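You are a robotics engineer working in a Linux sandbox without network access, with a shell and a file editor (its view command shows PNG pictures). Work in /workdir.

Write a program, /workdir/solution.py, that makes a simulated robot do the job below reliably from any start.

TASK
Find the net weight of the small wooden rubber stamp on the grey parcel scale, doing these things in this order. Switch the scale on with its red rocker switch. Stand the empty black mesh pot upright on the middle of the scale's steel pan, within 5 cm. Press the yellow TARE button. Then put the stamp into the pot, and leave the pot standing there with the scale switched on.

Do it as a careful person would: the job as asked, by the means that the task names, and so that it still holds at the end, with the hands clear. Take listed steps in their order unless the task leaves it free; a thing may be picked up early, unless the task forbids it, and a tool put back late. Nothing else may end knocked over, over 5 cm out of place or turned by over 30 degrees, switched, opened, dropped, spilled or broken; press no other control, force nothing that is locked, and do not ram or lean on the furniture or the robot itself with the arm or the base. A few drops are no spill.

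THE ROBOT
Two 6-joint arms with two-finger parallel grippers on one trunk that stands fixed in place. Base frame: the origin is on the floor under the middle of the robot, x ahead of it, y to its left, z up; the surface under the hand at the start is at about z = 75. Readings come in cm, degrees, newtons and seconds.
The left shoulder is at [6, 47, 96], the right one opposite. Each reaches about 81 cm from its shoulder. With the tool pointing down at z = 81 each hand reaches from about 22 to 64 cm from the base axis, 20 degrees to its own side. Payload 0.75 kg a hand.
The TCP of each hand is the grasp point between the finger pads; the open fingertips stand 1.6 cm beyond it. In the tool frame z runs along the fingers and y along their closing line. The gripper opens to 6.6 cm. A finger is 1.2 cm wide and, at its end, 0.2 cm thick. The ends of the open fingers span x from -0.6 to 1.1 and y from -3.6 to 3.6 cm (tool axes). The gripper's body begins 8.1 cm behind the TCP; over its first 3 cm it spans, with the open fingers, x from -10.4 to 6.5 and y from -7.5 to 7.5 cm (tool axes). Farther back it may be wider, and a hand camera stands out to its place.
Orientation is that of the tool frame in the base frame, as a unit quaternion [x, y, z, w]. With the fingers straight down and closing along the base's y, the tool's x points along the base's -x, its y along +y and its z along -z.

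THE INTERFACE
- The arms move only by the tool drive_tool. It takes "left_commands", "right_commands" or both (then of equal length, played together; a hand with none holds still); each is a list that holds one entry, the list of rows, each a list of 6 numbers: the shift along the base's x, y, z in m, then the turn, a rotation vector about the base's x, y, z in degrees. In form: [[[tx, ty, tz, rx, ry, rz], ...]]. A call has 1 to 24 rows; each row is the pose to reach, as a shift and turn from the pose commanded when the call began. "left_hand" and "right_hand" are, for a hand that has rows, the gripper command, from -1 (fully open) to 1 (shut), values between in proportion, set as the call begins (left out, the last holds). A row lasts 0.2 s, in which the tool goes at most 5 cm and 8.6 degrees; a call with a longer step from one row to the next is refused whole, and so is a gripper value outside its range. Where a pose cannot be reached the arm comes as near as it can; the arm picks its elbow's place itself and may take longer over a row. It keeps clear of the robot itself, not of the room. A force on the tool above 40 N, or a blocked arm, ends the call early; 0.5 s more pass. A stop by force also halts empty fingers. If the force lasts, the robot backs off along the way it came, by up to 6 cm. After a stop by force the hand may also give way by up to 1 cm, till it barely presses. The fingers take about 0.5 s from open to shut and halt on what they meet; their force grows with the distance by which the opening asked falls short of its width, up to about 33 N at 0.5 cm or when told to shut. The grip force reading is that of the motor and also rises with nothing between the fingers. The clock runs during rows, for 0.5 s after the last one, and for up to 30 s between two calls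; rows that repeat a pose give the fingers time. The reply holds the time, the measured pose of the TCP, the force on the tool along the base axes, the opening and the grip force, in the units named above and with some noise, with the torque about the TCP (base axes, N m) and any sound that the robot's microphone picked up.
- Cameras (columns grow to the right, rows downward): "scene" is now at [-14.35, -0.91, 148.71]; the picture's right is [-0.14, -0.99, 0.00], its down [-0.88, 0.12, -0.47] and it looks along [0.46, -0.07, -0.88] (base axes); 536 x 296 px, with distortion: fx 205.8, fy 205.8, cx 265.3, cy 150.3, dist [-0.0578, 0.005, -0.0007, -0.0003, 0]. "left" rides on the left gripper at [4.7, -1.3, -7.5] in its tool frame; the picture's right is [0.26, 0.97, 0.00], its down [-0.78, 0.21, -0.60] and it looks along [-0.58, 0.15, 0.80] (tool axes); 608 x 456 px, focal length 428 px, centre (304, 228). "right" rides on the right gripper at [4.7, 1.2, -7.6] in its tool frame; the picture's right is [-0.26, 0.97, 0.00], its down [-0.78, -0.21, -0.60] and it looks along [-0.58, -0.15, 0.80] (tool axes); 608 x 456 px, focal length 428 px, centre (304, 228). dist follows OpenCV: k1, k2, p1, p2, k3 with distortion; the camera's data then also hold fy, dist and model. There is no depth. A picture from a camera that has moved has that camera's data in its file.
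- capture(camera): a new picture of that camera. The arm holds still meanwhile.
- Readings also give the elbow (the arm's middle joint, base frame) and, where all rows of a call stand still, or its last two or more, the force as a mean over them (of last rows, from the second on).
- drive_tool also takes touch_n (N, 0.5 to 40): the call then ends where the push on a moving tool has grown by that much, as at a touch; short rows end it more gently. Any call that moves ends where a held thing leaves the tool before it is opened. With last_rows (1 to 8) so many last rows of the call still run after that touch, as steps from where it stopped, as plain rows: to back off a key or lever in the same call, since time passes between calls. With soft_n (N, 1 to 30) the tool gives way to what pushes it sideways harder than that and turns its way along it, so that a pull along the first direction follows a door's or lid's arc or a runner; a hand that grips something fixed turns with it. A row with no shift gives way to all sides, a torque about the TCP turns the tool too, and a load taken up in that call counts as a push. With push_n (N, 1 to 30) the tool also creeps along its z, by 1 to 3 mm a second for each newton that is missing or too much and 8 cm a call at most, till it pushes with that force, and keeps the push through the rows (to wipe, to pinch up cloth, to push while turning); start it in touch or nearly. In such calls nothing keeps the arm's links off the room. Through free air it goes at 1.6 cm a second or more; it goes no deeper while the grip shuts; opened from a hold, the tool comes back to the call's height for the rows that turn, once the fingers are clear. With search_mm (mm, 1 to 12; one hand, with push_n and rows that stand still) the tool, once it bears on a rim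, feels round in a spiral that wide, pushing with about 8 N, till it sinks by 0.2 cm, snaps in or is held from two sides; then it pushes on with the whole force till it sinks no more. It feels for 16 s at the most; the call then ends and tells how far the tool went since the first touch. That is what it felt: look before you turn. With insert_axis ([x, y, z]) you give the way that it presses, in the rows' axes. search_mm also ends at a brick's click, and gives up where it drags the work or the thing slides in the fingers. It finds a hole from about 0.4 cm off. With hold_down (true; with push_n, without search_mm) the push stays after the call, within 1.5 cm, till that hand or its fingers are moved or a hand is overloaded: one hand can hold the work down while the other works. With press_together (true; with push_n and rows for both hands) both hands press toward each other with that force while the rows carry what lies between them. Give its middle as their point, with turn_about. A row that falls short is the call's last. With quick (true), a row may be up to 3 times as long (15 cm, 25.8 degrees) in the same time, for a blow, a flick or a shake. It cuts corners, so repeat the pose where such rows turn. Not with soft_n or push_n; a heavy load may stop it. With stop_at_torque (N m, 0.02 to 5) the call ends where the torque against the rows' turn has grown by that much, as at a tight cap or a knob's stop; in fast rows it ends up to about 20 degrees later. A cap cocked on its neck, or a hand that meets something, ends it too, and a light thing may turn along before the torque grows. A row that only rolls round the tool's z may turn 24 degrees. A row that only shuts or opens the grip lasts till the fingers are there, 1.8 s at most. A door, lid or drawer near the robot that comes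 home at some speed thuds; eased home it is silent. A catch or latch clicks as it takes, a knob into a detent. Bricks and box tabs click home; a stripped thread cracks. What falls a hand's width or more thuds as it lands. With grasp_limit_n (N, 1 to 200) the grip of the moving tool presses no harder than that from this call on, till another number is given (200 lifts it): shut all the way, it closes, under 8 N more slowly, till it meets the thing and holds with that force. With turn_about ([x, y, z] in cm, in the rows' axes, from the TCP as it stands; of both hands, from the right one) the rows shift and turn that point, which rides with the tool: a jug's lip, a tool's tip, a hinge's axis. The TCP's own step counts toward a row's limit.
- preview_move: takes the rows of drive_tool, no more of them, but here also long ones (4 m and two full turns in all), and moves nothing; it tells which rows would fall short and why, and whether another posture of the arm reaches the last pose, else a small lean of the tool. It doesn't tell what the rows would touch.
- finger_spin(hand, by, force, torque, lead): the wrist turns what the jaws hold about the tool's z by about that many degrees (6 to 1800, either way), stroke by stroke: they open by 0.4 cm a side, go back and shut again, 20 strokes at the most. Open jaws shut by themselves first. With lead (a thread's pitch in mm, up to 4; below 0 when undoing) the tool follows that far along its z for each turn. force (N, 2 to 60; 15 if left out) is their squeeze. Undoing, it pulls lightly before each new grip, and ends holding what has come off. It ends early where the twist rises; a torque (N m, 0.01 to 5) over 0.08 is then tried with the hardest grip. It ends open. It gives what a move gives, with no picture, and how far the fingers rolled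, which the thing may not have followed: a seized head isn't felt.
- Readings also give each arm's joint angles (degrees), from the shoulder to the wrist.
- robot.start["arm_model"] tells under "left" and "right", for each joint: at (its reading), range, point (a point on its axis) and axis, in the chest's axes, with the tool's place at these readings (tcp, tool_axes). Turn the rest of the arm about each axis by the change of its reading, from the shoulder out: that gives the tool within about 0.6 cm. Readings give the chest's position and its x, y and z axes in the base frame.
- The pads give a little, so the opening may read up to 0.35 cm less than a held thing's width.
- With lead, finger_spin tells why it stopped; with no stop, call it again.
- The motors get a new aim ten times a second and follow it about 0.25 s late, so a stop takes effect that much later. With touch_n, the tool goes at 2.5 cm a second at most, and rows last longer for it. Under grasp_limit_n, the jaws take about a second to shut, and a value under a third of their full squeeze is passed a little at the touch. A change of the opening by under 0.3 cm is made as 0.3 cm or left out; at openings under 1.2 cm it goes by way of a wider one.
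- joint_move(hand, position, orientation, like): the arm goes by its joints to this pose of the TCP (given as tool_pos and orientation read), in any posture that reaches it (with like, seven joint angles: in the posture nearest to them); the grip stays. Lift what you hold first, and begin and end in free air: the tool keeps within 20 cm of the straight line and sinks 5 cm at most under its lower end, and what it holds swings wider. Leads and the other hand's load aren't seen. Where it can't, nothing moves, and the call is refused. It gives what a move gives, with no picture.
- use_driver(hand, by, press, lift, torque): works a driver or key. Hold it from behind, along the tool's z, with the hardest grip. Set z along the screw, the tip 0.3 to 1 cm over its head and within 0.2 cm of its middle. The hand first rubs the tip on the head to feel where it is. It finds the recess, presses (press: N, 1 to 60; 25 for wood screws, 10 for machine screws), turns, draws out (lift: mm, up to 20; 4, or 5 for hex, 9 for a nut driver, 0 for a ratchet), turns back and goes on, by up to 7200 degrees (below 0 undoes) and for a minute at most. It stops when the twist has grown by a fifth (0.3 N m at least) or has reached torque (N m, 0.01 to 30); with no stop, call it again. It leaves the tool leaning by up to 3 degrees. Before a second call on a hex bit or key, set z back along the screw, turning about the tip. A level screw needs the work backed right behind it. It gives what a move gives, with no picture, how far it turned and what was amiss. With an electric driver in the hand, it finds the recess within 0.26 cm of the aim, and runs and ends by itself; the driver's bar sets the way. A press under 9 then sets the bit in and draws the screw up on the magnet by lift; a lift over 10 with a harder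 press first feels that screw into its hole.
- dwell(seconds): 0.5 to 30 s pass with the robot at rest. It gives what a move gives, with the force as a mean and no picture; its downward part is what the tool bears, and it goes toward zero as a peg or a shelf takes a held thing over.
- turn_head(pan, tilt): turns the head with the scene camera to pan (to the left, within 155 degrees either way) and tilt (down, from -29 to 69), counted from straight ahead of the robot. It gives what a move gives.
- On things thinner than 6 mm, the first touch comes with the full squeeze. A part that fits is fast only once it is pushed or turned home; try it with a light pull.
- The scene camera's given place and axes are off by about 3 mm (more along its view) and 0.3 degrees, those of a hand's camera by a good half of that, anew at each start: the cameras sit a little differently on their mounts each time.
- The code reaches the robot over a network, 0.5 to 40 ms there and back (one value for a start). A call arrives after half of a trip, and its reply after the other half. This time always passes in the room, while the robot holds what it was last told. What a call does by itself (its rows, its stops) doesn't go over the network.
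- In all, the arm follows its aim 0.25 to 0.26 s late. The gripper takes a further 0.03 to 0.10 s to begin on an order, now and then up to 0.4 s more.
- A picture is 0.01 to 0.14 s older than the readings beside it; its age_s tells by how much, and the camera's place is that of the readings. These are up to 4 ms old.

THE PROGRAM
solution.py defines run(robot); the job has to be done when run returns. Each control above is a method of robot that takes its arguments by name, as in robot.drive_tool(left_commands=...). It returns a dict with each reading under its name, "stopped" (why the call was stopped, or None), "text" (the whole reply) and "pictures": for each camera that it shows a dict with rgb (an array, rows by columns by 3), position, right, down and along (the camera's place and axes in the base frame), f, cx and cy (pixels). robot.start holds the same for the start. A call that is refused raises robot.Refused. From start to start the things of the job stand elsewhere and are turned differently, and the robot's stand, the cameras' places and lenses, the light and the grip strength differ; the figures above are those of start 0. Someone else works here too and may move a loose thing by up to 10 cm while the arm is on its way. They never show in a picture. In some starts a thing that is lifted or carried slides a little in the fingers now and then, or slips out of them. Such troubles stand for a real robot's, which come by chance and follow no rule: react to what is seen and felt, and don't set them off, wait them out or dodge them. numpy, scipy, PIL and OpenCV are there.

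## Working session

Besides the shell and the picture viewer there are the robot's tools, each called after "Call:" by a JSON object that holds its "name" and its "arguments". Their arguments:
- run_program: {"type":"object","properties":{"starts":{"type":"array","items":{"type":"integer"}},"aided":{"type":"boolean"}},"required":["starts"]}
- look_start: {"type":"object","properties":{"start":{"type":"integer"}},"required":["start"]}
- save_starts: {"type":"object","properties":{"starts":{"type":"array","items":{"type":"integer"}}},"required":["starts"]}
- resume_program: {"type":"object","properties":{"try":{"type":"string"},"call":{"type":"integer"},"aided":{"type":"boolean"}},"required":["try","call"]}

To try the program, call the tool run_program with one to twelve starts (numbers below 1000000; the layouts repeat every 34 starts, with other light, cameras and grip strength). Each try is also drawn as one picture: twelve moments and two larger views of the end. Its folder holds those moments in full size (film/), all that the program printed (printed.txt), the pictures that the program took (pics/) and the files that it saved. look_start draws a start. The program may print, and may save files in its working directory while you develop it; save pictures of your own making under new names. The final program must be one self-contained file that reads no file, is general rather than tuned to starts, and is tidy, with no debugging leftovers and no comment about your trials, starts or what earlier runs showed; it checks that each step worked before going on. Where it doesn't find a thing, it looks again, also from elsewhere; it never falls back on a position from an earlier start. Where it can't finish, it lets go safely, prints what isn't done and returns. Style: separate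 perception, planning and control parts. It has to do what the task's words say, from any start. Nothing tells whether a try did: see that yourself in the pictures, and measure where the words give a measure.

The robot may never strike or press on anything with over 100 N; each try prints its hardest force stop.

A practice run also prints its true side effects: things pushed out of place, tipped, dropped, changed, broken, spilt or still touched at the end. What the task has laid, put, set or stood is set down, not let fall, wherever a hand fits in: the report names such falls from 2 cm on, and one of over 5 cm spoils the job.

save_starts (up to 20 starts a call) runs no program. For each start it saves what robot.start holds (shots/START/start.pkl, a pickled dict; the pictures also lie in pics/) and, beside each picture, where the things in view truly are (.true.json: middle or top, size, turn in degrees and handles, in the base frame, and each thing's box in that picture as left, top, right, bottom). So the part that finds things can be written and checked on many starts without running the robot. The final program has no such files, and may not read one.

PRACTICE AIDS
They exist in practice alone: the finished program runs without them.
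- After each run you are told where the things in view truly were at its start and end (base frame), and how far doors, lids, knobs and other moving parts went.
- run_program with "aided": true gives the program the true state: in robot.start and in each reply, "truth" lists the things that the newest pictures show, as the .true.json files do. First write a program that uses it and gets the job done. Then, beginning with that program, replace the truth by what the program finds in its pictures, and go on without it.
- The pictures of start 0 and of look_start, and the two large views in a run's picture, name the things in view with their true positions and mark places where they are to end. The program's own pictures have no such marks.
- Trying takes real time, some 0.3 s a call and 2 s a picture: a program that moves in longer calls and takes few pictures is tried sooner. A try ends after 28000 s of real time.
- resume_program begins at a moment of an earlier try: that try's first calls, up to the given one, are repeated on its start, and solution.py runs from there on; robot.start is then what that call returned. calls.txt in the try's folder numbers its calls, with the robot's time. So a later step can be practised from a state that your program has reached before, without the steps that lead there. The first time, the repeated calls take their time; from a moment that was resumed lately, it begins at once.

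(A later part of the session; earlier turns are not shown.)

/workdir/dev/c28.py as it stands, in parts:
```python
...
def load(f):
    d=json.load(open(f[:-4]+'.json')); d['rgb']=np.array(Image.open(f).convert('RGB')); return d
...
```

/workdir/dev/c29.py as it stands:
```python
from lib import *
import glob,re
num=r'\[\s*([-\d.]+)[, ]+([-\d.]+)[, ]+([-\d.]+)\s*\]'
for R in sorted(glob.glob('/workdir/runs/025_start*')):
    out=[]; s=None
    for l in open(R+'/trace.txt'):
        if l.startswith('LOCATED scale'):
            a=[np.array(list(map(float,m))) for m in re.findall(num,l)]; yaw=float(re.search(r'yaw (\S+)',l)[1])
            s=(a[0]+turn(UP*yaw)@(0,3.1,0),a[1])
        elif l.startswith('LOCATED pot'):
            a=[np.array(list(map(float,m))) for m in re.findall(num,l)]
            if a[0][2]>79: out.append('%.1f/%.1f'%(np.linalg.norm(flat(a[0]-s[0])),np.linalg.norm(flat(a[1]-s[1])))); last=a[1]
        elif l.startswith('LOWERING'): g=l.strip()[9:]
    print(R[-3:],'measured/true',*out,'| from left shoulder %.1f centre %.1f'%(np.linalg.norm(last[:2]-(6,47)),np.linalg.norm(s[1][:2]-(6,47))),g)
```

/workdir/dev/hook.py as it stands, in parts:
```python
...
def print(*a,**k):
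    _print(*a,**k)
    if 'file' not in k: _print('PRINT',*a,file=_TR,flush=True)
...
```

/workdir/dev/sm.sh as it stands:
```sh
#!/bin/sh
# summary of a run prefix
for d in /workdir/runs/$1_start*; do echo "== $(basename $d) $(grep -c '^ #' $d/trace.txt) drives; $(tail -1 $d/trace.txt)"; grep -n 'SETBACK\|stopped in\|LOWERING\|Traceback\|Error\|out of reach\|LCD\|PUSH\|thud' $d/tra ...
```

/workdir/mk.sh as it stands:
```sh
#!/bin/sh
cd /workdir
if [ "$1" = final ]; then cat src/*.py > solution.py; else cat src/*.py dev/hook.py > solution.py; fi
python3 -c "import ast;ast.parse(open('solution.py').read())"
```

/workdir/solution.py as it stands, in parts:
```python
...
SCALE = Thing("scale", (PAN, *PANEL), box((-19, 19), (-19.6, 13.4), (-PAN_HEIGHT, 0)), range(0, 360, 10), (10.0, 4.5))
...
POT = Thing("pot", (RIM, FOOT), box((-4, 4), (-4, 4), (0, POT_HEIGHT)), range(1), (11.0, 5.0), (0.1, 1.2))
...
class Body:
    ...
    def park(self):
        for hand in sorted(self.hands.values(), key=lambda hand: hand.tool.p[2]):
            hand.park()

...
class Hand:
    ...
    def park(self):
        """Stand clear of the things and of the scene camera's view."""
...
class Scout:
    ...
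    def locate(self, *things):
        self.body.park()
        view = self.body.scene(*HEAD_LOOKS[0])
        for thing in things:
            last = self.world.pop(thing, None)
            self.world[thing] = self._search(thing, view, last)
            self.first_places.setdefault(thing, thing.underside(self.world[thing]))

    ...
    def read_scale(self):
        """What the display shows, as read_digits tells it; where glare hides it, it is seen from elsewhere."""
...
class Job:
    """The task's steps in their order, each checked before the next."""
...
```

Call:
{"name": "run_program", "arguments": {"starts": [108,148,149,151,152,156,157,159,102,103,104,105], "aided": true}}

```text
start 108: the program ran to its end; ended at 247 s after 151 calls; force stops 0; side effects: none; picture: runs/026_start108/film.png
truly, at the start (base frame, cm): scale switch middle [37.0, 5.2, 79.6], turned to -8.0 degrees (shut -8.0, open 8.0); pen pot middle [46.5, -29.8, 79.9], turned 177.0 degrees; scale platter top [56.5, -1.9, 81.0], turned -148.0 degrees; tare button middle [42.5, 8.7, 79.6], slid to -0.0 (shut 0.0, open 0.3); rubber stamp middle [40.3, 34.4, 78.7], turned -91.0 degrees; pen pot top [46.5, -29.8, 75.4], turned 177.0 degrees; parcel scale middle [54.9, 0.7, 78.1], turned -148.0 degrees
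truly, at the end (base frame, cm): scale switch middle [37.0, 5.2, 79.6], turned to 8.0 degrees (shut -8.0, open 8.0); pen pot middle [54.4, -1.0, 85.9], turned 179.0 degrees; scale platter top [56.5, -1.9, 81.0], turned -148.0 degrees; tare button middle [42.5, 8.7, 79.6], slid to -0.0 (shut 0.0, open 0.3); rubber stamp middle [54.4, -1.2, 85.1], turned -146.0 degrees; pen pot top [54.4, -1.0, 81.4], turned 179.0 degrees; marker pen middle [45.0, 50.0, 75.9], turned -90.0 degrees
truly, parts that move: scale switch turns from -8 (shut) to 8 (open) degrees: -8 at the start, -8 to 8 on the way, 8 at the end; tare button slides from 0 (shut) to 3 (open) mm: -0 at the start, -0 to 2 on the way, -0 at the end; pressure roller turns from 0 (shut) to 360 (open) degrees: 0 at the start, 0 to 0 on the way, 0 at the end; tape hub turns from 0 (shut) to 360 (open) degrees: 0 at the start, 0 to 0 on the way, 0 at the end; tape brake turns from 0 (shut) to 7 (open) degrees: -0 at the start, -0 to -0 on the way, -0 at the end
The stamp's net weight is 35 g.

start 148: the program ran to its end; ended at 345 s after 194 calls; force stops 0; side effects: none; picture: runs/026_start148/film.png
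truly, at the start (base frame, cm): scale switch middle [43.2, 17.7, 79.6], turned to -8.0 degrees (shut -8.0, open 8.0); pen pot middle [56.0, -28.8, 79.9], turned 169.0 degrees; scale platter top [58.3, 3.6, 81.0], turned -171.0 degrees; tare button middle [49.6, 18.8, 79.6], slid to -0.0 (shut 0.0, open 0.3); rubber stamp middle [44.3, 41.5, 78.7], turned 47.0 degrees; parcel scale middle [57.9, 6.6, 78.1], turned -171.0 degrees; sleeve snippet middle [60.8, 33.6, 75.1], turned -90.0 degrees
truly, at the end (base frame, cm): scale switch middle [43.1, 17.7, 79.6], turned to 8.0 degrees (shut -8.0, open 8.0); pen pot middle [58.0, 4.0, 85.9], turned -158.0 degrees; scale platter top [58.3, 3.6, 81.0], turned -171.0 degrees; tare button middle [49.6, 18.8, 79.6], slid to -0.0 (shut 0.0, open 0.3); rubber stamp middle [57.8, 4.1, 85.1], turned 48.0 degrees; pen pot top [58.1, 4.0, 81.4], turned -158.0 degrees; marker pen middle [45.0, 55.0, 75.9], turned -90.0 degrees
truly, parts that move: scale switch turns from -8 (shut) to 8 (open) degrees: -8 at the start, -8 to 8 on the way, 8 at the end; tare button slides from 0 (shut) to 3 (open) mm: -0 at the start, -0 to 2.4 on the way, -0 at the end; tape hub turns from 0 (shut) to 360 (open) degrees: 0 at the start, 0 to 0 on the way, 0 at the end; pressure roller turns from 0 (shut) to 360 (open) degrees: 0 at the start, 0 to 0 on the way, 0 at the end; tape brake turns from 0 (shut) to 7 (open) degrees: -0 at the start, -0 to -0 on the way, -0 at the end
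Setback: the pot stands too far from the middle of the pan.
The stamp's net weight is 35 g.

start 149: the program ran to its end; ended at 268 s after 154 calls; force stops 0; side effects: none; picture: runs/026_start149/film.png
truly, at the start (base frame, cm): scale switch middle [28.5, 1.0, 79.5], turned to -8.0 degrees (shut -8.0, open 8.0); pen pot middle [40.0, -18.7, 79.9], turned 36.0 degrees; scale platter top [43.5, 15.3, 80.8], turned -84.0 degrees; tare button middle [27.8, 7.4, 79.5], slid to -0.0 (shut 0.0, open 0.3); rubber stamp middle [51.7, 44.4, 78.7], turned -11.0 degrees; pen pot top [40.0, -18.7, 75.4], turned 36.0 degrees; parcel scale middle [40.5, 15.0, 77.9], turned -84.0 degrees
truly, at the end (base frame, cm): scale switch middle [28.5, 0.9, 79.5], turned to 8.0 degrees (shut -8.0, open 8.0); pen pot middle [42.6, 13.3, 85.7], turned 43.0 degrees; tare button middle [27.8, 7.4, 79.5], slid to -0.0 (shut 0.0, open 0.3); rubber stamp middle [42.8, 13.4, 84.9], turned -56.0 degrees; marker pen middle [45.0, 55.0, 75.9], turned -90.0 degrees; parcel scale middle [40.5, 15.0, 77.9], turned -84.0 degrees
truly, parts that move: scale switch turns from -8 (shut) to 8 (open) degrees: -8 at the start, -8 to 8 on the way, 8 at the end; tare button slides from 0 (shut) to 3 (open) mm: -0 at the start, -0 to 3 on the way, -0 at the end; short carton flap turns from 0 (shut) to 120 (open) degrees: 120 at the start, 120 to 120 on the way, 120 at the end; pressure roller turns from 0 (shut) to 360 (open) degrees: 0 at the start, 0 to 0 on the way, 0 at the end
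The stamp's net weight is 35 g.

start 151: the program ran to its end; ended at 233 s after 152 calls; force stops 0; side effects: none; picture: runs/026_start151/film.png
truly, at the start (base frame, cm): scale switch middle [45.7, -16.4, 79.8], turned to -8.0 degrees (shut -8.0, open 8.0); pen pot middle [34.4, -32.8, 79.9], turned 84.0 degrees; scale platter top [58.8, -0.3, 81.0], turned -77.0 degrees; tare button middle [44.3, -10.1, 79.7], slid to -0.0 (shut 0.0, open 0.3); rubber stamp middle [42.0, 27.4, 78.7], turned 33.0 degrees; pen pot top [34.4, -32.8, 75.4], turned 84.0 degrees; parcel scale middle [55.9, -1.0, 78.1], turned -77.0 degrees; sleeve snippet middle [60.8, 23.6, 75.1], turned -90.0 degrees
truly, at the end (base frame, cm): scale switch middle [45.7, -16.4, 79.8], turned to 8.0 degrees (shut -8.0, open 8.0); pen pot middle [56.1, 0.2, 85.9], turned 122.0 degrees; scale platter top [58.8, -0.3, 81.0], turned -77.0 degrees; tare button middle [44.3, -10.1, 79.7], slid to -0.0 (shut 0.0, open 0.3); rubber stamp middle [56.2, 0.4, 85.1], turned -5.0 degrees; pen pot top [56.1, 0.1, 81.4], turned 122.0 degrees; marker pen middle [45.0, 45.0, 75.9], turned -90.0 degrees
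truly, parts that move: scale switch turns from -8 (shut) to 8 (open) degrees: -8 at the start, -8 to 8 on the way, 8 at the end; tare button slides from 0 (shut) to 3 (open) mm: -0 at the start, -0 to 2.4 on the way, -0 at the end; pressure roller turns from 0 (shut) to 360 (open) degrees: 0 at the start, 0 to 0 on the way, 0 at the end; tape hub turns from 0 (shut) to 360 (open) degrees: 0 at the start, 0 to 0 on the way, 0 at the end; tape brake turns from 0 (shut) to 7 (open) degrees: -0 at the start, -0 to -0 on the way, -0 at the end
The stamp's net weight is 35 g.

start 152: the program ran to its end; ended at 273 s after 157 calls; force stops 0; side effects: none; picture: runs/026_start152/film.png
truly, at the start (base frame, cm): scale switch middle [34.6, -12.9, 79.6], turned to -8.0 degrees (shut -8.0, open 8.0); pen pot middle [29.2, -29.1, 79.9], turned -176.0 degrees; scale platter top [52.6, -2.6, 81.0], turned -98.0 degrees; tare button middle [35.5, -6.5, 79.6], slid to -0.0 (shut 0.0, open 0.3); rubber stamp middle [41.6, 28.8, 78.7], turned -82.0 degrees; parcel scale middle [49.7, -2.2, 78.1], turned -98.0 degrees; sleeve offcut middle [56.3, -35.6, 74.5], turned -90.0 degrees; sleeve offcut middle [58.5, -35.9, 74.7], turned -90.0 degrees; sleeve offcut middle [53.5, -49.6, 74.7], turned -90.0 degrees; sleeve offcut middle [57.1, -49.4, 74.7], turned -90.0 degrees; sleeve offcut middle [53.0, -53.9, 74.7], turned -90.0 degrees; sleeve offcut middle [53.2, -54.8, 75.0], turned -89.0 degrees
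truly, at the end (base frame, cm): scale switch middle [34.6, -12.9, 79.6], turned to 8.0 degrees (shut -8.0, open 8.0); pen pot middle [51.2, -0.9, 85.9], turned 171.0 degrees; scale platter top [52.6, -2.6, 81.0], turned -98.0 degrees; tare button middle [35.5, -6.5, 79.6], slid to -0.0 (shut 0.0, open 0.3); rubber stamp middle [51.1, -1.1, 85.1], turned -73.0 degrees; marker pen middle [35.0, 50.0, 75.9], turned -90.0 degrees; sleeve offcut middle [53.2, -54.8, 75.0], turned -89.0 degrees; sleeve offcut middle [50.5, -61.0, 75.1], turned -90.0 degrees; sleeve offcut middle [57.1, -49.4, 74.7], turned -90.0 degrees; sleeve offcut middle [58.5, -35.9, 74.7], turned -90.0 degrees; sleeve offcut middle [60.4, 47.7, 75.6], turned -90.0 degrees; crumpled tape scrap middle [59.7, 51.8, 75.8], turned -112.0 degrees
truly, parts that move: scale switch turns from -8 (shut) to 8 (open) degrees: -8 at the start, -8 to 8 on the way, 8 at the end; tare button slides from 0 (shut) to 3 (open) mm: -0 at the start, -0 to 3 on the way, -0 at the end; pressure roller turns from 0 (shut) to 360 (open) degrees: 0 at the start, 0 to 0 on the way, 0 at the end; tape hub turns from 0 (shut) to 360 (open) degrees: 0 at the start, 0 to 0 on the way, 0 at the end; tape brake turns from 0 (shut) to 7 (open) degrees: -0 at the start, -0 to -0 on the way, -0 at the end
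The stamp's net weight is 35 g.

start 156: the program ran to its end; ended at 275 s after 164 calls; force stops 0; side effects: none; picture: runs/026_start156/film.png
truly, at the start (base frame, cm): scale switch middle [63.8, 19.2, 79.8], turned to -8.0 degrees (shut -8.0, open 8.0); pen pot middle [46.3, -30.3, 79.9], turned -168.0 degrees; scale platter top [55.0, 0.4, 80.9], turned 117.0 degrees; tare button middle [66.8, 13.4, 79.8], slid to -0.0 (shut 0.0, open 0.3); rubber stamp middle [34.7, 30.9, 78.7], turned 116.0 degrees; pen pot top [46.3, -30.3, 75.4], turned -168.0 degrees; daylight lamp box middle [55.3, 91.0, 86.3], turned -87.0 degrees; parcel scale middle [57.7, 1.8, 78.1], turned 117.0 degrees; marker pen middle [45.0, 50.0, 75.9], turned -90.0 degrees; long carton flap middle [65.7, 99.0, 105.2], turned to 120.0 degrees (shut 0.0, open 120.0); daylight lamp box middle [55.5, 104.0, 86.3], turned -94.0 degrees
truly, at the end (base frame, cm): scale switch middle [64.1, 19.1, 79.8], turned to 8.0 degrees (shut -8.0, open 8.0); pen pot middle [53.3, 1.0, 85.8], turned -159.0 degrees; tare button middle [67.0, 13.2, 79.8], slid to -0.0 (shut 0.0, open 0.3); rubber stamp middle [53.3, 0.8, 85.1], turned 132.0 degrees; marker pen middle [45.0, 50.0, 75.9], turned -90.0 degrees
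truly, parts that move: scale switch turns from -8 (shut) to 8 (open) degrees: -8 at the start, -8 to 8 on the way, 8 at the end; tare button slides from 0 (shut) to 3 (open) mm: -0 at the start, -0 to 2 on the way, -0 at the end; long carton flap turns from 0 (shut) to 120 (open) degrees: 120 at the start, 120 to 120 on the way, 120 at the end; pressure roller turns from 0 (shut) to 360 (open) degrees: 0 at the start, 0 to 0 on the way, 0 at the end; tape hub turns from 0 (shut) to 360 (open) degrees: 0 at the start, 0 to 0 on the way, 0 at the end; tape brake turns from 0 (shut) to 7 (open) degrees: -0 at the start, -0 to -0 on the way, -0 at the end
The stamp's net weight is 35 g.

start 157: the program ran to its end; ended at 232 s after 151 calls; force stops 0; side effects: none; picture: runs/026_start157/film.png
truly, at the start (base frame, cm): pen pot middle [34.6, -36.8, 79.9], turned -119.0 degrees; scale platter top [43.6, -1.9, 80.9], turned 21.0 degrees; tare button middle [55.3, -14.9, 79.8], slid to -0.0 (shut 0.0, open 0.3); rubber stamp middle [46.2, 27.2, 78.7], turned -24.0 degrees; parcel scale middle [44.7, -4.7, 78.1], turned 21.0 degrees; sleeve snippet middle [50.8, 18.6, 75.1], turned -90.0 degrees; sleeve offcut middle [56.3, -45.6, 74.5], turned -90.0 degrees; marker pen middle [35.0, 40.0, 75.9], turned -90.0 degrees; sleeve offcut middle [58.5, -45.9, 74.7], turned -90.0 degrees
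truly, at the end (base frame, cm): pen pot middle [42.0, 0.2, 85.8], turned -100.0 degrees; scale platter top [43.6, -1.9, 80.9], turned 21.0 degrees; tare button middle [55.3, -14.9, 79.8], slid to -0.0 (shut 0.0, open 0.3); rubber stamp middle [42.0, 0.2, 85.1], turned -66.0 degrees; pen pot top [42.0, 0.1, 81.3], turned -100.0 degrees; marker pen middle [35.0, 40.0, 75.9], turned -90.0 degrees; sleeve offcut middle [58.5, -45.9, 74.7], turned -90.0 degrees; crumpled tape scrap middle [59.7, 41.8, 75.8], turned -112.0 degrees; sleeve offcut middle [53.2, -64.8, 75.0], turned -89.0 degrees; daylight lamp box middle [45.3, 81.0, 86.3], turned -87.0 degrees; sleeve offcut middle [60.4, 37.7, 75.6], turned -90.0 degrees
truly, parts that move: tare button slides from 0 (shut) to 3 (open) mm: -0 at the start, -0 to 2.9 on the way, -0 at the end; short carton flap turns from 0 (shut) to 120 (open) degrees: 120 at the start, 120 to 120 on the way, 120 at the end; pressure roller turns from 0 (shut) to 360 (open) degrees: 0 at the start, 0 to 0 on the way, 0 at the end; tape hub turns from 0 (shut) to 360 (open) degrees: 0 at the start, 0 to 0 on the way, 0 at the end; tape brake turns from 0 (shut) to 7 (open) degrees: -0 at the start, -0 to -0 on the way, -0 at the end; scale switch turns from -8 (shut) to 8 (open) degrees: -8 at the start, -8 to 8 on the way, 8 at the end
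The stamp's net weight is 40 g.

start 159: the program ran to its end; ended at 239 s after 158 calls; force stops 0; side effects: none; picture: runs/026_start159/film.png
truly, at the start (base frame, cm): pen pot middle [42.1, -31.8, 79.9], turned -14.0 degrees; scale platter top [50.3, 8.3, 81.0], turned 3.0 degrees; rubber stamp middle [44.9, 35.5, 78.7], turned 90.0 degrees; pen pot top [42.1, -31.8, 75.4], turned -14.0 degrees; parcel scale middle [50.5, 5.3, 78.1], turned 3.0 degrees; sleeve offcut middle [56.3, -35.6, 74.5], turned -90.0 degrees; sleeve offcut middle [58.5, -35.9, 74.7], turned -90.0 degrees; sleeve snippet middle [50.8, 28.6, 75.1], turned -90.0 degrees; sleeve offcut middle [52.9, -53.9, 74.7], turned -90.0 degrees; pressure roller middle [73.7, -7.2, 78.3], turned to 0.0 degrees (shut 0.0, open 360.0)
truly, at the end (base frame, cm): pen pot middle [47.4, 6.2, 85.8], turned -15.0 degrees; scale platter top [50.3, 8.3, 81.0], turned 3.0 degrees; tare button middle [57.3, -7.8, 79.8], slid to -0.0 (shut 0.0, open 0.3); rubber stamp middle [47.8, 5.8, 85.1], turned 50.0 degrees; marker pen middle [35.0, 50.0, 75.9], turned -90.0 degrees; sleeve offcut middle [53.2, -54.8, 75.0], turned -89.0 degrees; sleeve offcut middle [50.5, -61.0, 75.1], turned -90.0 degrees; sleeve offcut middle [57.1, -49.4, 74.7], turned -90.0 degrees; sleeve offcut middle [58.5, -35.9, 74.7], turned -90.0 degrees; sleeve offcut middle [60.4, 47.7, 75.6], turned -90.0 degrees; crumpled tape scrap middle [59.7, 51.8, 75.8], turned -112.0 degrees
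truly, parts that move: pressure roller turns from 0 (shut) to 360 (open) degrees: 0 at the start, 0 to 0 on the way, 0 at the end; tape hub turns from 0 (shut) to 360 (open) degrees: 0 at the start, 0 to 0 on the way, 0 at the end; tape brake turns from 0 (shut) to 7 (open) degrees: -0 at the start, -0 to -0 on the way, -0 at the end; scale switch turns from -8 (shut) to 8 (open) degrees: -8 at the start, -8 to 8 on the way, 8 at the end; tare button slides from 0 (shut) to 3 (open) mm: -0 at the start, -0 to 3 on the way, -0 at the end
The stamp's net weight is 35 g.

start 102: the program ran to its end; ended at 240 s after 150 calls; force stops 0; side effects: none; picture: runs/026_start102/film.png
truly, at the start (base frame, cm): scale switch middle [55.3, 17.5, 79.5], turned to -8.0 degrees (shut -8.0, open 8.0); pen pot middle [48.3, -26.0, 79.9], turned -51.0 degrees; scale platter top [39.9, 3.7, 80.8], turned 94.0 degrees; tare button middle [55.8, 11.1, 79.5], slid to -0.0 (shut 0.0, open 0.3); rubber stamp middle [36.1, 33.5, 78.7], turned -105.0 degrees; pen pot top [48.3, -26.0, 75.4], turned -51.0 degrees; parcel scale middle [42.9, 3.9, 77.9], turned 94.0 degrees; daylight lamp box middle [55.3, 91.0, 86.3], turned -87.0 degrees; marker pen middle [45.0, 50.0, 75.9], turned -90.0 degrees; daylight lamp box middle [55.5, 104.0, 86.3], turned -94.0 degrees; long carton flap middle [65.7, 99.0, 105.2], turned to 120.0 degrees (shut 0.0, open 120.0)
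truly, at the end (base frame, cm): scale switch middle [55.3, 17.6, 79.5], turned to 8.0 degrees (shut -8.0, open 8.0); pen pot middle [40.3, 3.1, 85.7], turned -8.0 degrees; scale platter top [39.9, 3.7, 80.8], turned 94.0 degrees; tare button middle [55.8, 11.1, 79.5], slid to -0.0 (shut 0.0, open 0.3); rubber stamp middle [40.4, 3.1, 84.9], turned -112.0 degrees; pen pot top [40.3, 3.1, 81.2], turned -8.0 degrees; marker pen middle [45.0, 50.0, 75.9], turned -90.0 degrees
truly, parts that move: scale switch turns from -8 (shut) to 8 (open) degrees: -8 at the start, -8 to 8 on the way, 8 at the end; tare button slides from 0 (shut) to 3 (open) mm: -0 at the start, -0 to 2 on the way, -0 at the end; long carton flap turns from 0 (shut) to 120 (open) degrees: 120 at the start, 120 to 120 on the way, 120 at the end; pressure roller turns from 0 (shut) to 360 (open) degrees: 0 at the start, 0 to 0 on the way, 0 at the end; tape hub turns from 0 (shut) to 360 (open) degrees: 0 at the start, 0 to 0 on the way, 0 at the end; tape brake turns from 0 (shut) to 7 (open) degrees: -0 at the start, -0 to -0 on the way, -0 at the end
The stamp's net weight is 35 g.

start 103: the program ran to its end; ended at 254 s after 166 calls; force stops 0; side effects: none; picture: runs/026_start103/film.png
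truly, at the start (base frame, cm): scale switch middle [59.7, -7.6, 79.5], turned to -8.0 degrees (shut -8.0, open 8.0); pen pot middle [34.5, -18.7, 79.9], turned 18.0 degrees; scale platter top [46.5, 8.4, 80.8], turned 2.0 degrees; tare button middle [53.2, -7.8, 79.5], slid to -0.0 (shut 0.0, open 0.3); rubber stamp middle [33.9, 39.4, 78.7], turned 164.0 degrees; pen pot top [34.5, -18.7, 75.4], turned 18.0 degrees; parcel scale middle [46.6, 5.4, 77.9], turned 2.0 degrees
truly, at the end (base frame, cm): scale switch middle [59.7, -7.6, 79.5], turned to 8.0 degrees (shut -8.0, open 8.0); pen pot middle [44.8, 7.9, 85.7], turned 16.0 degrees; scale platter top [46.5, 8.4, 80.8], turned 2.0 degrees; tare button middle [53.2, -7.8, 79.5], slid to -0.0 (shut 0.0, open 0.3); rubber stamp middle [44.7, 7.9, 84.9], turned 156.0 degrees; pen pot top [44.8, 7.9, 81.2], turned 16.0 degrees; marker pen middle [45.0, 50.0, 75.9], turned -90.0 degrees
truly, parts that move: scale switch turns from -8 (shut) to 8 (open) degrees: -8 at the start, -8 to 8 on the way, 8 at the end; tare button slides from 0 (shut) to 3 (open) mm: -0 at the start, -0 to 2.3 on the way, -0 at the end; pressure roller turns from 0 (shut) to 360 (open) degrees: 0 at the start, 0 to 0 on the way, 0 at the end; tape hub turns from 0 (shut) to 360 (open) degrees: 0 at the start, 0 to 0 on the way, 0 at the end; tape brake turns from 0 (shut) to 7 (open) degrees: -0 at the start, -0 to -0 on the way, -0 at the end
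Setback: the pot isn't where it was seen.
The stamp's net weight is 35 g.

start 104: the program ran to its end; ended at 223 s after 138 calls; force stops 0; side effects: none; picture: runs/026_start104/film.png
truly, at the start (base frame, cm): scale switch middle [29.5, 16.9, 79.5], turned to -8.0 degrees (shut -8.0, open 8.0); pen pot middle [40.1, -28.9, 79.9], turned -29.0 degrees; scale platter top [40.5, -0.7, 80.8], turned 174.0 degrees; tare button middle [35.9, 16.2, 79.5], slid to -0.0 (shut 0.0, open 0.3); rubber stamp middle [55.3, 32.8, 78.7], turned 59.0 degrees; parcel scale middle [40.8, 2.3, 77.9], turned 174.0 degrees; sleeve snippet middle [60.8, 28.6, 75.1], turned -90.0 degrees
truly, at the end (base frame, cm): scale switch middle [29.4, 16.9, 79.5], turned to 8.0 degrees (shut -8.0, open 8.0); pen pot middle [40.0, 0.2, 85.7], turned 3.0 degrees; scale platter top [40.5, -0.7, 80.8], turned 174.0 degrees; tare button middle [35.9, 16.2, 79.5], slid to -0.0 (shut 0.0, open 0.3); rubber stamp middle [40.1, -0.2, 84.9], turned 18.0 degrees; pen pot top [40.0, 0.2, 81.2], turned 3.0 degrees; marker pen middle [45.0, 50.0, 75.9], turned -90.0 degrees
truly, parts that move: scale switch turns from -8 (shut) to 8 (open) degrees: -8 at the start, -8 to 8 on the way, 8 at the end; tare button slides from 0 (shut) to 3 (open) mm: -0 at the start, -0 to 2.5 on the way, -0 at the end
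The stamp's net weight is 35 g.

start 105: the program ran to its end; ended at 306 s after 170 calls; force stops 0; side effects: none; picture: runs/026_start105/film.png
truly, at the start (base frame, cm): scale switch middle [49.5, 7.7, 79.5], turned to -8.0 degrees (shut -8.0, open 8.0); pen pot middle [43.3, -43.9, 79.9], turned 84.0 degrees; scale platter top [33.0, -4.9, 80.8], turned 89.0 degrees; tare button middle [49.5, 1.2, 79.5], slid to -0.0 (shut 0.0, open 0.3); rubber stamp middle [37.6, 25.7, 78.7], turned 141.0 degrees; parcel scale middle [36.0, -4.9, 77.9], turned 89.0 degrees
truly, at the end (base frame, cm): scale switch middle [49.5, 7.7, 79.5], turned to 8.0 degrees (shut -8.0, open 8.0); pen pot middle [33.9, -5.2, 85.7], turned 135.0 degrees; scale platter top [33.0, -4.9, 80.8], turned 89.0 degrees; tare button middle [49.5, 1.2, 79.5], slid to -0.0 (shut 0.0, open 0.3); rubber stamp middle [33.5, -5.4, 84.9], turned 137.0 degrees; pen pot top [33.9, -5.2, 81.2], turned 135.0 degrees; marker pen middle [40.0, 45.0, 75.9], turned -90.0 degrees
truly, parts that move: scale switch turns from -8 (shut) to 8 (open) degrees: -8 at the start, -8 to 8 on the way, 8 at the end; tare button slides from 0 (shut) to 3 (open) mm: -0 at the start, -0 to 3 on the way, -0 at the end; pressure roller turns from 0 (shut) to 360 (open) degrees: 0 at the start, 0 to 0 on the way, 0 at the end; tape hub turns from 0 (shut) to 360 (open) degrees: 0 at the start, 0 to 0 on the way, 0 at the end; tape brake turns from 0 (shut) to 7 (open) degrees: -0 at the start, -0 to -0 on the way, -0 at the end
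The stamp's net weight is 35 g.
```

```bash
cd /workdir && dev/sm.sh 026 | cut -c1-330; cd dev; sed -i 's/025_start/026_start/' c29.py; python3 c29.py; cd ..; python3 - <<'EOF'
import numpy as np,glob,cv2
fs=sorted(glob.glob('runs/026_start157/lcd*.npy'))+sorted(glob.glob('runs/025_start123/lcd*.npy'))
ims=[cv2.resize(np.load(f).clip(0,255).astype(np.uint8),None,fx=2,fy=2) for f in fs]; print(fs)
cv2.imwrite('m0.png',np.vstack([np.hstack(ims[:3]),np.hstack(ims[-3:])]))
EOF
tail -22 runs/026_start157/trace.txt | cut -c1-170
```

```text
== 026_start102 110 drives; cpu 39
31:PUSH True|39:LCD '0' shown 0.97|106:PUSH True|116:LCD '0' shown 1.00|167:LOWERING gap 0.0 lean 3 tilt 13->9 z 89.39|191:LCD '35' shown 1.00|
== 026_start103 128 drives; cpu 31
29:PUSH True|38:LCD '0' shown 1.00|55:SETBACK the pot isn't where it was seen|131:PUSH True|140:LCD '0' shown 1.00|191:LOWERING gap 0.0 lean 6 tilt 12->7 z 88.85|212:LCD '35' shown 1.00|
== 026_start104 102 drives; cpu 41
22:PUSH True|30:LCD '0' shown 1.00|95:PUSH True|103:LCD '0' shown 1.00|156:LOWERING gap 0.0 lean 9 tilt 20->12 z 88.91|180:LCD '35' shown 1.00|
== 026_start105 123 drives; cpu 80
41:PUSH True|49:LCD '0' shown 1.00|138:PUSH True|147:LCD '0' shown 1.00|200:LOWERING gap 0.1 lean 8 tilt 22->14 z 89.57|222:LCD '35' shown 1.00|
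== 026_start108 110 drives; cpu 46
32:PUSH True|40:LCD '0' shown 1.00|117:PUSH True|125:LCD '0' shown 1.00|174:LOWERING gap 2.4 lean 0 tilt 36->36 z 90.77|198:LCD '35' shown 1.00|
== 026_start148 136 drives; cpu 105
40:PUSH True|48:LCD '0' shown 1.00|114:SETBACK the pot stands too far from the middle of the pan|178:PUSH True|186:LCD '0' shown 1.00|237:LOWERING gap 2.2 lean 1 tilt 36->36 z 91.20|261:LCD '35' shown 1.00|
== 026_start149 119 drives; cpu 47
30:PUSH True|38:LCD '0' shown 1.00|114:PUSH True|122:LCD '0' shown 1.00|173:LOWERING gap 0.0 lean 6 tilt 13->7 z 88.97|195:LCD '35' shown 1.00|
== 026_start151 117 drives; cpu 34
30:PUSH True|38:LCD '0' shown 1.00|114:PUSH True|122:LCD '0' shown 1.00|170:LOWERING gap 2.4 lean 0 tilt 36->36 z 90.97|193:LCD '35' shown 1.00|
== 026_start152 116 drives; cpu 53
33:PUSH True|41:LCD '0' shown 1.00|122:PUSH True|130:LCD '0' shown 1.00|178:LOWERING gap 2.0 lean 4 tilt 35->31 z 90.34|202:LCD '35' shown 1.00|
== 026_start156 129 drives; cpu 39
34:PUSH True|44:LCD '0' shown 1.00|114:PUSH True|125:LCD '0' shown 1.00|178:LOWERING gap 1.6 lean 6 tilt 37->29 z 90.31|205:LCD '35' shown 1.00|
== 026_start157 115 drives; cpu 28
31:PUSH True|40:LCD '0' shown 1.00|108:PUSH True|117:LCD '0' shown 1.00|168:LOWERING gap 0.0 lean 11 tilt 23->13 z 89.24|193:LCD '40' shown 1.00|
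== 026_start159 123 drives; cpu 33
36:PUSH True|45:LCD '0' shown 1.00|116:PUSH True|125:LCD '0' shown 1.00|175:LOWERING gap 0.1 lean 9 tilt 22->12 z 88.87|199:LCD '35' shown 1.00|
102 measured/true 0.9/0.9 0.9/0.9 0.9/0.9 0.8/0.7 | from left shoulder 55.7 centre 55.0 gap 0.0 lean 3 tilt 13->9 z 89.39
103 measured/true 1.4/1.6 1.3/1.6 1.3/1.6 1.6/1.8 | from left shoulder 55.1 centre 55.9 gap 0.0 lean 6 tilt 12->7 z 88.85
104 measured/true 0.6/0.6 0.5/0.6 0.5/0.6 1.0/1.0 | from left shoulder 57.8 centre 58.9 gap 0.0 lean 9 tilt 20->12 z 88.91
105 measured/true 1.4/1.1 1.5/1.1 1.4/1.1 1.3/0.9 | from left shoulder 59.2 centre 58.5 gap 0.1 lean 8 tilt 22->14 z 89.57
108 measured/true 1.5/1.9 1.5/1.9 1.5/1.9 2.0/2.3 | from left shoulder 68.2 centre 70.3 gap 2.4 lean 0 tilt 36->36 z 90.77
148 measured/true 4.9/5.2 4.8/5.2 0.5/0.3 0.6/0.3 0.8/0.3 0.5/0.5 | from left shoulder 67.5 centre 68.0 gap 2.2 lean 1 tilt 36->36 z 91.20
149 measured/true 2.2/2.2 2.2/2.2 2.2/2.2 2.2/2.2 | from left shoulder 49.8 centre 49.1 gap 0.0 lean 6 tilt 13->7 z 88.97
151 measured/true 2.2/2.6 2.3/2.6 2.2/2.6 2.3/2.7 | from left shoulder 68.6 centre 70.9 gap 2.4 lean 0 tilt 36->36 z 90.97
152 measured/true 1.3/1.6 1.3/1.6 1.4/1.6 1.9/2.2 | from left shoulder 65.9 centre 68.1 gap 2.0 lean 4 tilt 35->31 z 90.34
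156 measured/true 1.3/1.6 1.3/1.6 1.3/1.6 1.6/1.9 | from left shoulder 66.0 centre 67.7 gap 1.6 lean 6 tilt 37->29 z 90.31
157 measured/true 1.8/1.9 1.7/1.9 1.8/1.9 2.4/2.6 | from left shoulder 59.0 centre 61.7 gap 0.0 lean 11 tilt 23->13 z 89.24
159 measured/true 3.0/3.3 3.0/3.3 3.0/3.3 3.3/3.6 | from left shoulder 58.1 centre 58.8 gap 0.1 lean 9 tilt 22->12 z 88.87
['runs/026_start157/lcd003.npy', 'runs/026_start157/lcd013.npy', 'runs/026_start157/lcd027.npy', 'runs/025_start123/lcd003.npy', 'runs/025_start123/lcd015.npy', 'runs/025_start123/lcd029.npy']
 #138 t=210.6 l n=3 d=[-0.07  0.02 -0.25]  -> [43.17, 0.15, 89.1] F [-0.5, 1.2, 9.6] op 2.62 32.9 e43 
 #139 t=211.7 l n=3 d=[-0.1   0.05 -0.25]  -> [43.12, 0.18, 89.07] F [-5.4, 8.1, 6.9] op 2.62 32.5 e43 
 #140 t=213.0 l n=3 d=[0. 0. 0.] g=0.02 -> [43.09, 0.15, 89.06] F [-3.2, 4.6, 6.4] op 3.08 0.0 e43 
 #141 t=216.2 l n=13 d=[-1.28  0.42 11.45]  -> [41.69, 0.64, 97.19] F [17.0, -21.5, 2.8] op 3.22 0.0 e49 
 #142 t=217.5 l n=3 d=[0. 0. 0.] g=-1.00 -> [41.7, 0.63, 97.29] F [18.3, -23.1, 4.4] op 6.6 0.0 e49 
 #143 t=219.2 l n=5 d=[1.34 0.91 4.05]  -> [43.11, 1.2, 101.37] F [16.9, -19.6, 4.4] op 6.6 0.0 e58 
fit026_foot find_close #144 score 0.83 rim 1.00/0.98 foot 0.60/1.00 p [41.94  0.69 81.43] lean 1.1 true [42.0, 0.2, 85.8] tilt 1
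   -> p [42.18  0.99 81.41] correction [ 4.34 -3.68  0.02] tilt 32 q [-49.  37.  58.  -7.  53. 165.]
WOOD 0.3974335472043996
 #145 t=223.7 l n=15 d=[-14.47  42.91   3.13]  -> [28.84, 44.09, 107.03] F [13.0, -2.1, 5.5] op 6.6 0.0 e100 
 #146 t=226.6 r n=12 d=[ 17.82  28.58 -10.2 ]  -> [46.34, -16.1, 95.98] F [-13.7, -11.6, -2.1] op 6.6 0.0 e74 
 #147 t=227.9 r n=4 d=[ 0.47  0.1  -4.21]  -> [47.23, -15.58, 92.41] F [2.6, 2.6, 5.9] op 6.6 0.1 e78 
fit027_display find_close #148 score 0.96 pan 0.44/0.20 rocker 0.00/0.00 tare 1.00/0.37 display 1.00/1.00 p [42.96 -2.69 79.73] lean 4.5 true [43.6, -1.9, 80.9] tilt None
   -> p [42.66 -1.79 80.83] correction [4.25 1.43 0.  ] tilt 23 q [ 38.  33.  78.  -1.  49. 163.]
LCD '40' shown 1.00
 #149 t=229.5 r n=4 d=[0.23 0.21 6.47]  -> [47.14, -15.65, 96.43] F [-1.7, -2.8, -9.8] op 6.6 0.1 e73 
 #150 t=232.4 r n=12 d=[-18.54 -28.67   7.81]  -> [29.28, -43.84, 106.2] F [12.2, 3.8, 4.1] op 6.6 0.1 e103 
   scene pot 0.89 [42.16  0.02 80.79] 
LOCATED scale [44.6  -4.91 74.98] lean 0 yaw 21 true [43.6, -1.9, 80.9] None 21.0
LOCATED pot [42.16  0.02 80.79] lean 0 yaw -1 true [42.0, 0.2, 85.8] 1 -100.0
PRINT The stamp's net weight is 40 g.
cpu 28
```

View /workdir/m0.png

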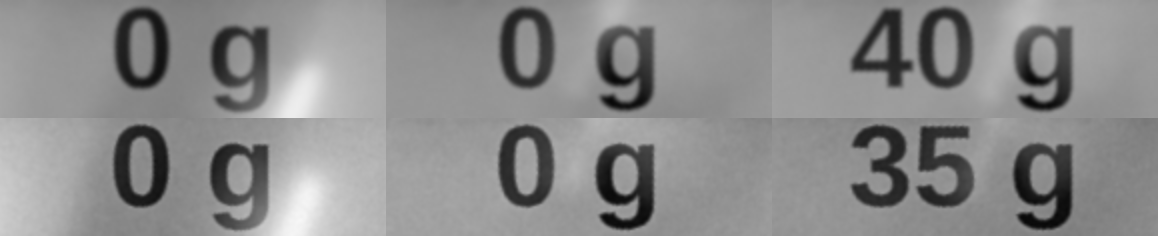

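View /workdir/runs/026_start157/film.png

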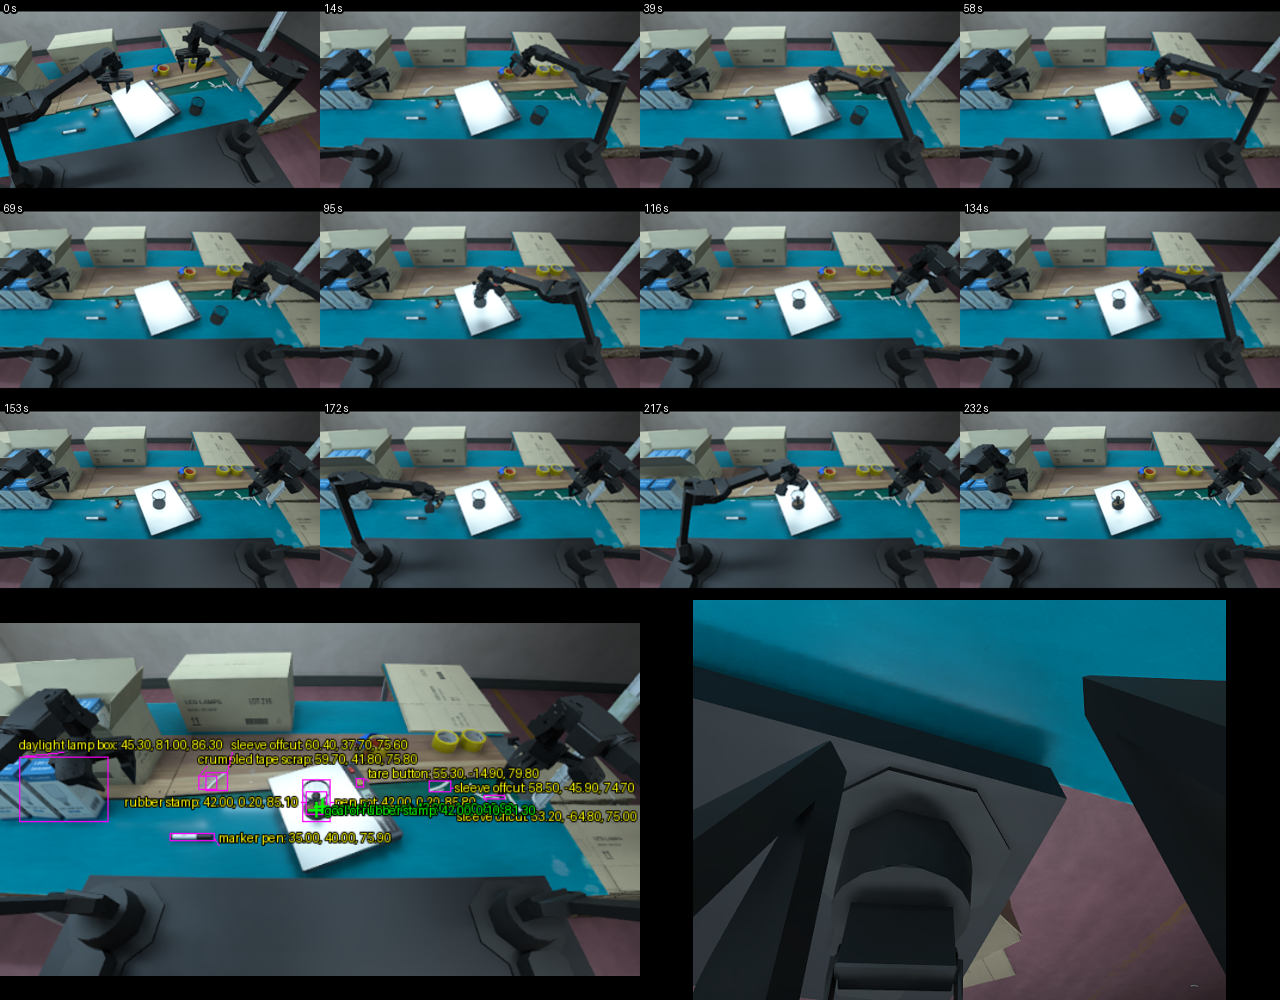

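```bash
cd /workdir && sed -n 78,116p runs/026_start148/trace.txt | cut -c1-175; sed -n 96,118p runs/026_start157/trace.txt | cut -c1-160; tail -2 runs/026_start157/calls.txt; cat > dev/x5.py <<'EOF'
def _run(robot):
    job=Job(robot); job.scout.locate(SCALE,POT)
    for k in range(3):
        print(job.scout.read_scale()); robot.dwell(seconds=3)
    job.body.park()
EOF
./mk.sh; cat dev/x5.py >> solution.py
```

```text
 #55 t=154.8 r n=5 d=[0.47 0.49 1.83]  -> [55.53, -34.09, 88.52] F [1.0, 0.2, -5.3] op 6.6 0.1 e84 
 #56 t=156.3 r n=5 d=[0.13 0.18 0.33]  -> [55.6, -33.93, 88.66] F [-4.5, -2.2, -7.0] op 6.6 0.0 e84 
fit005_foot find_close #57 score 0.86 rim 1.00/0.80 foot 0.65/1.00 p [ 56.53 -30.23  74.64] lean 0.4 true [56.0, -28.8, 79.9] tilt 0
   -> p [ 56.47 -30.13  74.66] correction [-0.85 -3.93 -0.01] tilt 29 q [  19.   35.   84.  -19.   40. -137.]
 #58 t=159.2 r n=8 d=[-0.49 -0.25 -6.83]  -> [55.71, -33.98, 83.89] F [4.5, 1.4, 5.2] op 6.6 0.0 e87 
fit006_foot find_close #59 score 0.83 rim 0.95/0.63 foot 0.66/0.82 p [ 56.62 -30.48  74.63] lean 0.6 true [56.0, -28.8, 79.9] tilt 0
   -> p [ 56.56 -30.4   74.66] correction [-0.36 -3.58 -0.03] tilt 30 q [  20.   39.   87.  -24.   33. -132.]
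 #60 t=161.3 r n=5 d=[ 0.3  -0.5  -0.09]  -> [55.86, -34.25, 83.72] F [1.8, 2.3, 5.3] op 6.6 0.1 e87 
 #61 t=162.8 r n=3 d=[0. 0. 0.] g=1.00 -> [55.89, -34.32, 83.68] F [-1.1, -0.2, 5.3] op 0.38 24.3 e87 
 #62 t=164.7 r n=7 d=[ 0.21  0.04 10.28]  -> [55.69, -34.49, 91.46] F [-1.9, -0.9, -10.2] op 0.38 23.9 e82 
fit007_foot find_held #63 score 0.97 rim 1.00/0.28 foot 0.93/0.38 p [ 57.02 -30.08  82.2 ] lean 4.7 true [56.4, -29.5, 88.1] tilt 4
   HELD [-4.15 -4.68  8.24] moved [ 0.46 -0.78  0.43] turned [5.21 1.19 1.75]
 #64 t=169.6 r n=20 d=[-0.52 34.5  -0.86]  -> [55.4, -0.12, 92.0] F [-16.1, -18.4, -1.5] op 0.38 24.4 e36 
fit008_foot find_held #65 score 0.88 rim 0.94/0.28 foot 0.79/0.39 p [55.53  4.82 83.32] lean 13.7 true [53.4, 5.4, 88.9] tilt 13
   HELD [-3.8  -4.54  8.04] moved [ 0.34  0.13 -0.2 ] turned [1.14 0.94 0.14]
 #66 t=171.5 r n=5 d=[-0.08  0.15 -0.95]  -> [55.42, 0.06, 91.02] F [-20.3, -24.7, -3.4] op 0.38 23.6 e36 
fit009_foot find_held #67 score 0.90 rim 0.96/0.28 foot 0.81/0.39 p [55.67  4.86 82.36] lean 13.6 true [53.4, 5.5, 87.9] tilt 13
   HELD [-3.8  -4.53  7.95] moved [ 0.01  0.01 -0.09] turned [-0.05  0.1  -0.06]
 #68 t=173.0 r n=3 d=[-0.09 -0.04 -0.69]  -> [55.44, 0.09, 90.75] F [-2.1, -2.1, 3.2] op 0.38 23.7 e36 
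 #69 t=174.1 r n=3 d=[-0.01 -0.02 -0.25]  -> [55.45, 0.1, 90.64] F [3.8, 4.9, 4.2] op 0.38 23.6 e36 
 #70 t=175.2 r n=3 d=[-0.02 -0.02 -0.25]  -> [55.43, 0.05, 90.13] F [-11.6, -13.6, -0.7] op 0.38 24.5 e36 
 #71 t=176.3 r n=3 d=[-0.01  0.01 -0.25]  -> [55.41, 0.06, 90.0] F [-2.5, -2.8, 3.0] op 0.38 24.2 e36 
 #72 t=177.4 r n=3 d=[ 0.01  0.   -0.25]  -> [55.47, 0.07, 89.79] F [6.6, 5.8, 5.7] op 0.38 23.6 e37 
 #73 t=178.6 r n=3 d=[-0.03 -0.01 -0.25]  -> [55.49, 0.07, 89.69] F [11.9, 12.0, 7.5] op 0.38 24.3 e37 
 #74 t=179.7 r n=3 d=[-0.04 -0.01 -0.25]  -> [55.58, 0.03, 89.63] F [15.8, 15.6, 9.5] op 0.4 24.4 e38 
 #75 t=180.8 r n=3 d=[-0.1   0.02 -0.25]  -> [55.58, 0.05, 89.63] F [12.9, 13.9, 9.6] op 0.4 25.0 e38 
 #76 t=181.9 r n=3 d=[-0.1   0.01 -0.25]  -> [55.6, 0.02, 89.62] F [13.9, 14.6, 10.0] op 0.4 23.7 e38 
 #77 t=183.0 r n=3 d=[-0.11  0.02 -0.25]  -> [55.68, -0.12, 89.58] F [5.5, 2.7, 8.6] op 0.4 24.3 e38 
 #78 t=184.3 r n=3 d=[0. 0. 0.] g=-0.21 -> [55.19, 0.22, 89.12] F [3.7, 3.3, 4.3] op 4.0 0.1 e38 
 #79 t=185.8 r n=5 d=[-0.62 -0.55  8.21]  -> [54.33, -0.55, 93.74] F [-1.7, -3.0, -8.6] op 4.0 0.1 e36 
 #80 t=187.2 r n=3 d=[0. 0. 0.] g=-1.00 -> [54.28, -0.45, 93.79] F [-0.4, -2.2, -7.6] op 6.6 0.0 e36 
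 #81 t=188.5 r n=4 d=[-0.86 -0.81  3.09]  -> [53.6, -1.02, 97.05] F [4.0, 2.8, -7.5] op 6.6 0.0 e35 
 #82 t=192.4 r n=17 d=[-24.78 -43.33   7.33]  -> [29.24, -44.21, 107.79] F [11.6, 2.6, 5.6] op 6.6 0.0 e98 
   scene pot 0.82 [53.48  6.16 80.83] 
LOCATED scale [57.27  6.99 75.01] lean 0 yaw -170 true [58.3, 3.6, 81.0] None -171.0
LOCATED pot [53.48  6.16 80.83] lean 0 yaw 0 true [53.5, 5.7, 85.8] 1 -155.0
SETBACK the pot stands too far from the middle of the pan
PRINT Setback: the pot stands too far from the middle of the pan.
   scene pot 0.81 [53.53  6.12 80.82] 
fit011_display find_close #76 score 0.97 pan 0.04/0.08 rocker 0.00/0.00 tare 1.00/1.00 display 0.99/1.00 p [42.8  -3.15 80.01] lean 3.0 true [43.6, -1.9, 80.9] 
   -> p [42.72 -2.86 80.84] correction [ 1.8   0.44 -0.  ] tilt 18 q [ 32.  52.  58.   1.  53. 159.]
 #77 t=129.2 r n=5 d=[-0.41  1.02  0.05]  -> [54.86, -15.29, 85.75] F [-20.0, -13.6, -1.2] op 6.6 0.0 e56 
fit012_display find_close #78 score 0.95 pan 0.00/0.09 rocker 0.00/0.00 tare 0.98/1.00 display 0.98/1.00 p [42.75 -2.83 80.8 ] lean 0.3 true [43.6, -1.9, 80.9] 
   -> p [42.74 -2.8  80.89] correction [ 2.08  0.54 -0.  ] tilt 17 q [ 33.  52.  57.  -2.  55. 161.]
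 #79 t=131.0 r n=3 d=[0. 0. 0.] g=1.00 -> [54.85, -15.27, 85.75] F [-16.5, -12.0, 0.0] op 0.0 25.3 e56 
 #80 t=133.1 r n=8 d=[-0.1  -0.07 -3.67]  -> [54.95, -15.13, 82.38] F [5.3, 3.2, 5.7] op 0.0 25.3 e58 
 #81 t=134.2 r n=3 d=[ 0.01  0.01 -0.31]  -> [54.9, -15.17, 82.02] F [-2.2, -2.2, 5.0] op 0.0 26.4 e58 
 #82 t=135.3 r n=3 d=[ 0.03  0.02 -0.25]  -> [54.93, -15.15, 81.73] F [-2.2, -2.3, 4.7] op 0.0 25.6 e58 
 #83 t=136.5 r n=3 d=[ 0.01  0.01 -0.25]  -> [54.94, -15.12, 81.56] F [-4.0, -3.1, 5.6] op 0.0 26.1 e58 
 #84 t=137.6 r n=3 d=[ 0.01 -0.01 -0.25]  -> [55.01, -15.07, 81.36] F [5.9, 3.3, 6.6] op 0.0 26.4 e58  heard: click
 #85 t=139.5 r n=7 d=[-0.06 -0.04  1.06]  -> [54.71, -15.21, 81.37] F [-11.0, -8.5, 0.0] op 0.0 25.8 e58 
PUSH True
 #86 t=141.0 r n=5 d=[0.8  0.07 8.02]  -> [55.13, -15.0, 87.23] F [-4.1, -1.1, -9.0] op 0.0 25.8 e53 
 #87 t=142.6 r n=3 d=[0. 0. 0.] g=-1.00 -> [55.13, -15.0, 87.28] F [7.3, 4.1, -6.0] op 6.6 0.0 e53 
 #88 t=144.4 r n=6 d=[-0.06 -0.02 10.06]  -> [55.66, -14.82, 97.5] F [-4.9, -1.8, -9.6] op 6.6 0.1 e37 
 #89 t=145.6 r n=3 d=[-2.35 -1.46 -0.04]  -> [53.49, -16.31, 98.04] F [23.8, 16.9, 5.7] op 6.6 0.1 e49 
 #90 t=146.9 r n=4 d=[-6.6   0.45 -0.85]  -> [46.86, -15.97, 97.98] F [17.7, 13.7, 3.8] op 6.6 0.1 e71 
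 #91 t=148.4 r n=5 d=[-0.01  0.06 -6.51]  -> [46.69, -15.84, 93.23] F [4.0, 2.6, 8.0] op 6.6 0.0 e78 
fit013_display find_close #92 score 0.96 pan 0.49/0.20 rocker 0.00/0.00 tare 1.00/0.30 display 1.00/1.00 p [42.87 -2.23 80.12] lean 2.9 true [43.6, -1.9, 80.9] 
   -> p [42.67 -1.61 80.85] correction [ 4.87  1.42 -0.  ] tilt 23 q [ 39.  32.  78.  -4.  50. 165.]
LCD '0' shown 1.00
 #93 t=150.0 r n=4 d=[-0.03  0.05  5.29]  -> [46.41, -16.09, 95.99] F [-1.7, -1.1, -10.9] op 6.6 0.0 e75 
150 232.4 s drive_tool
151 232.4 s capture
```

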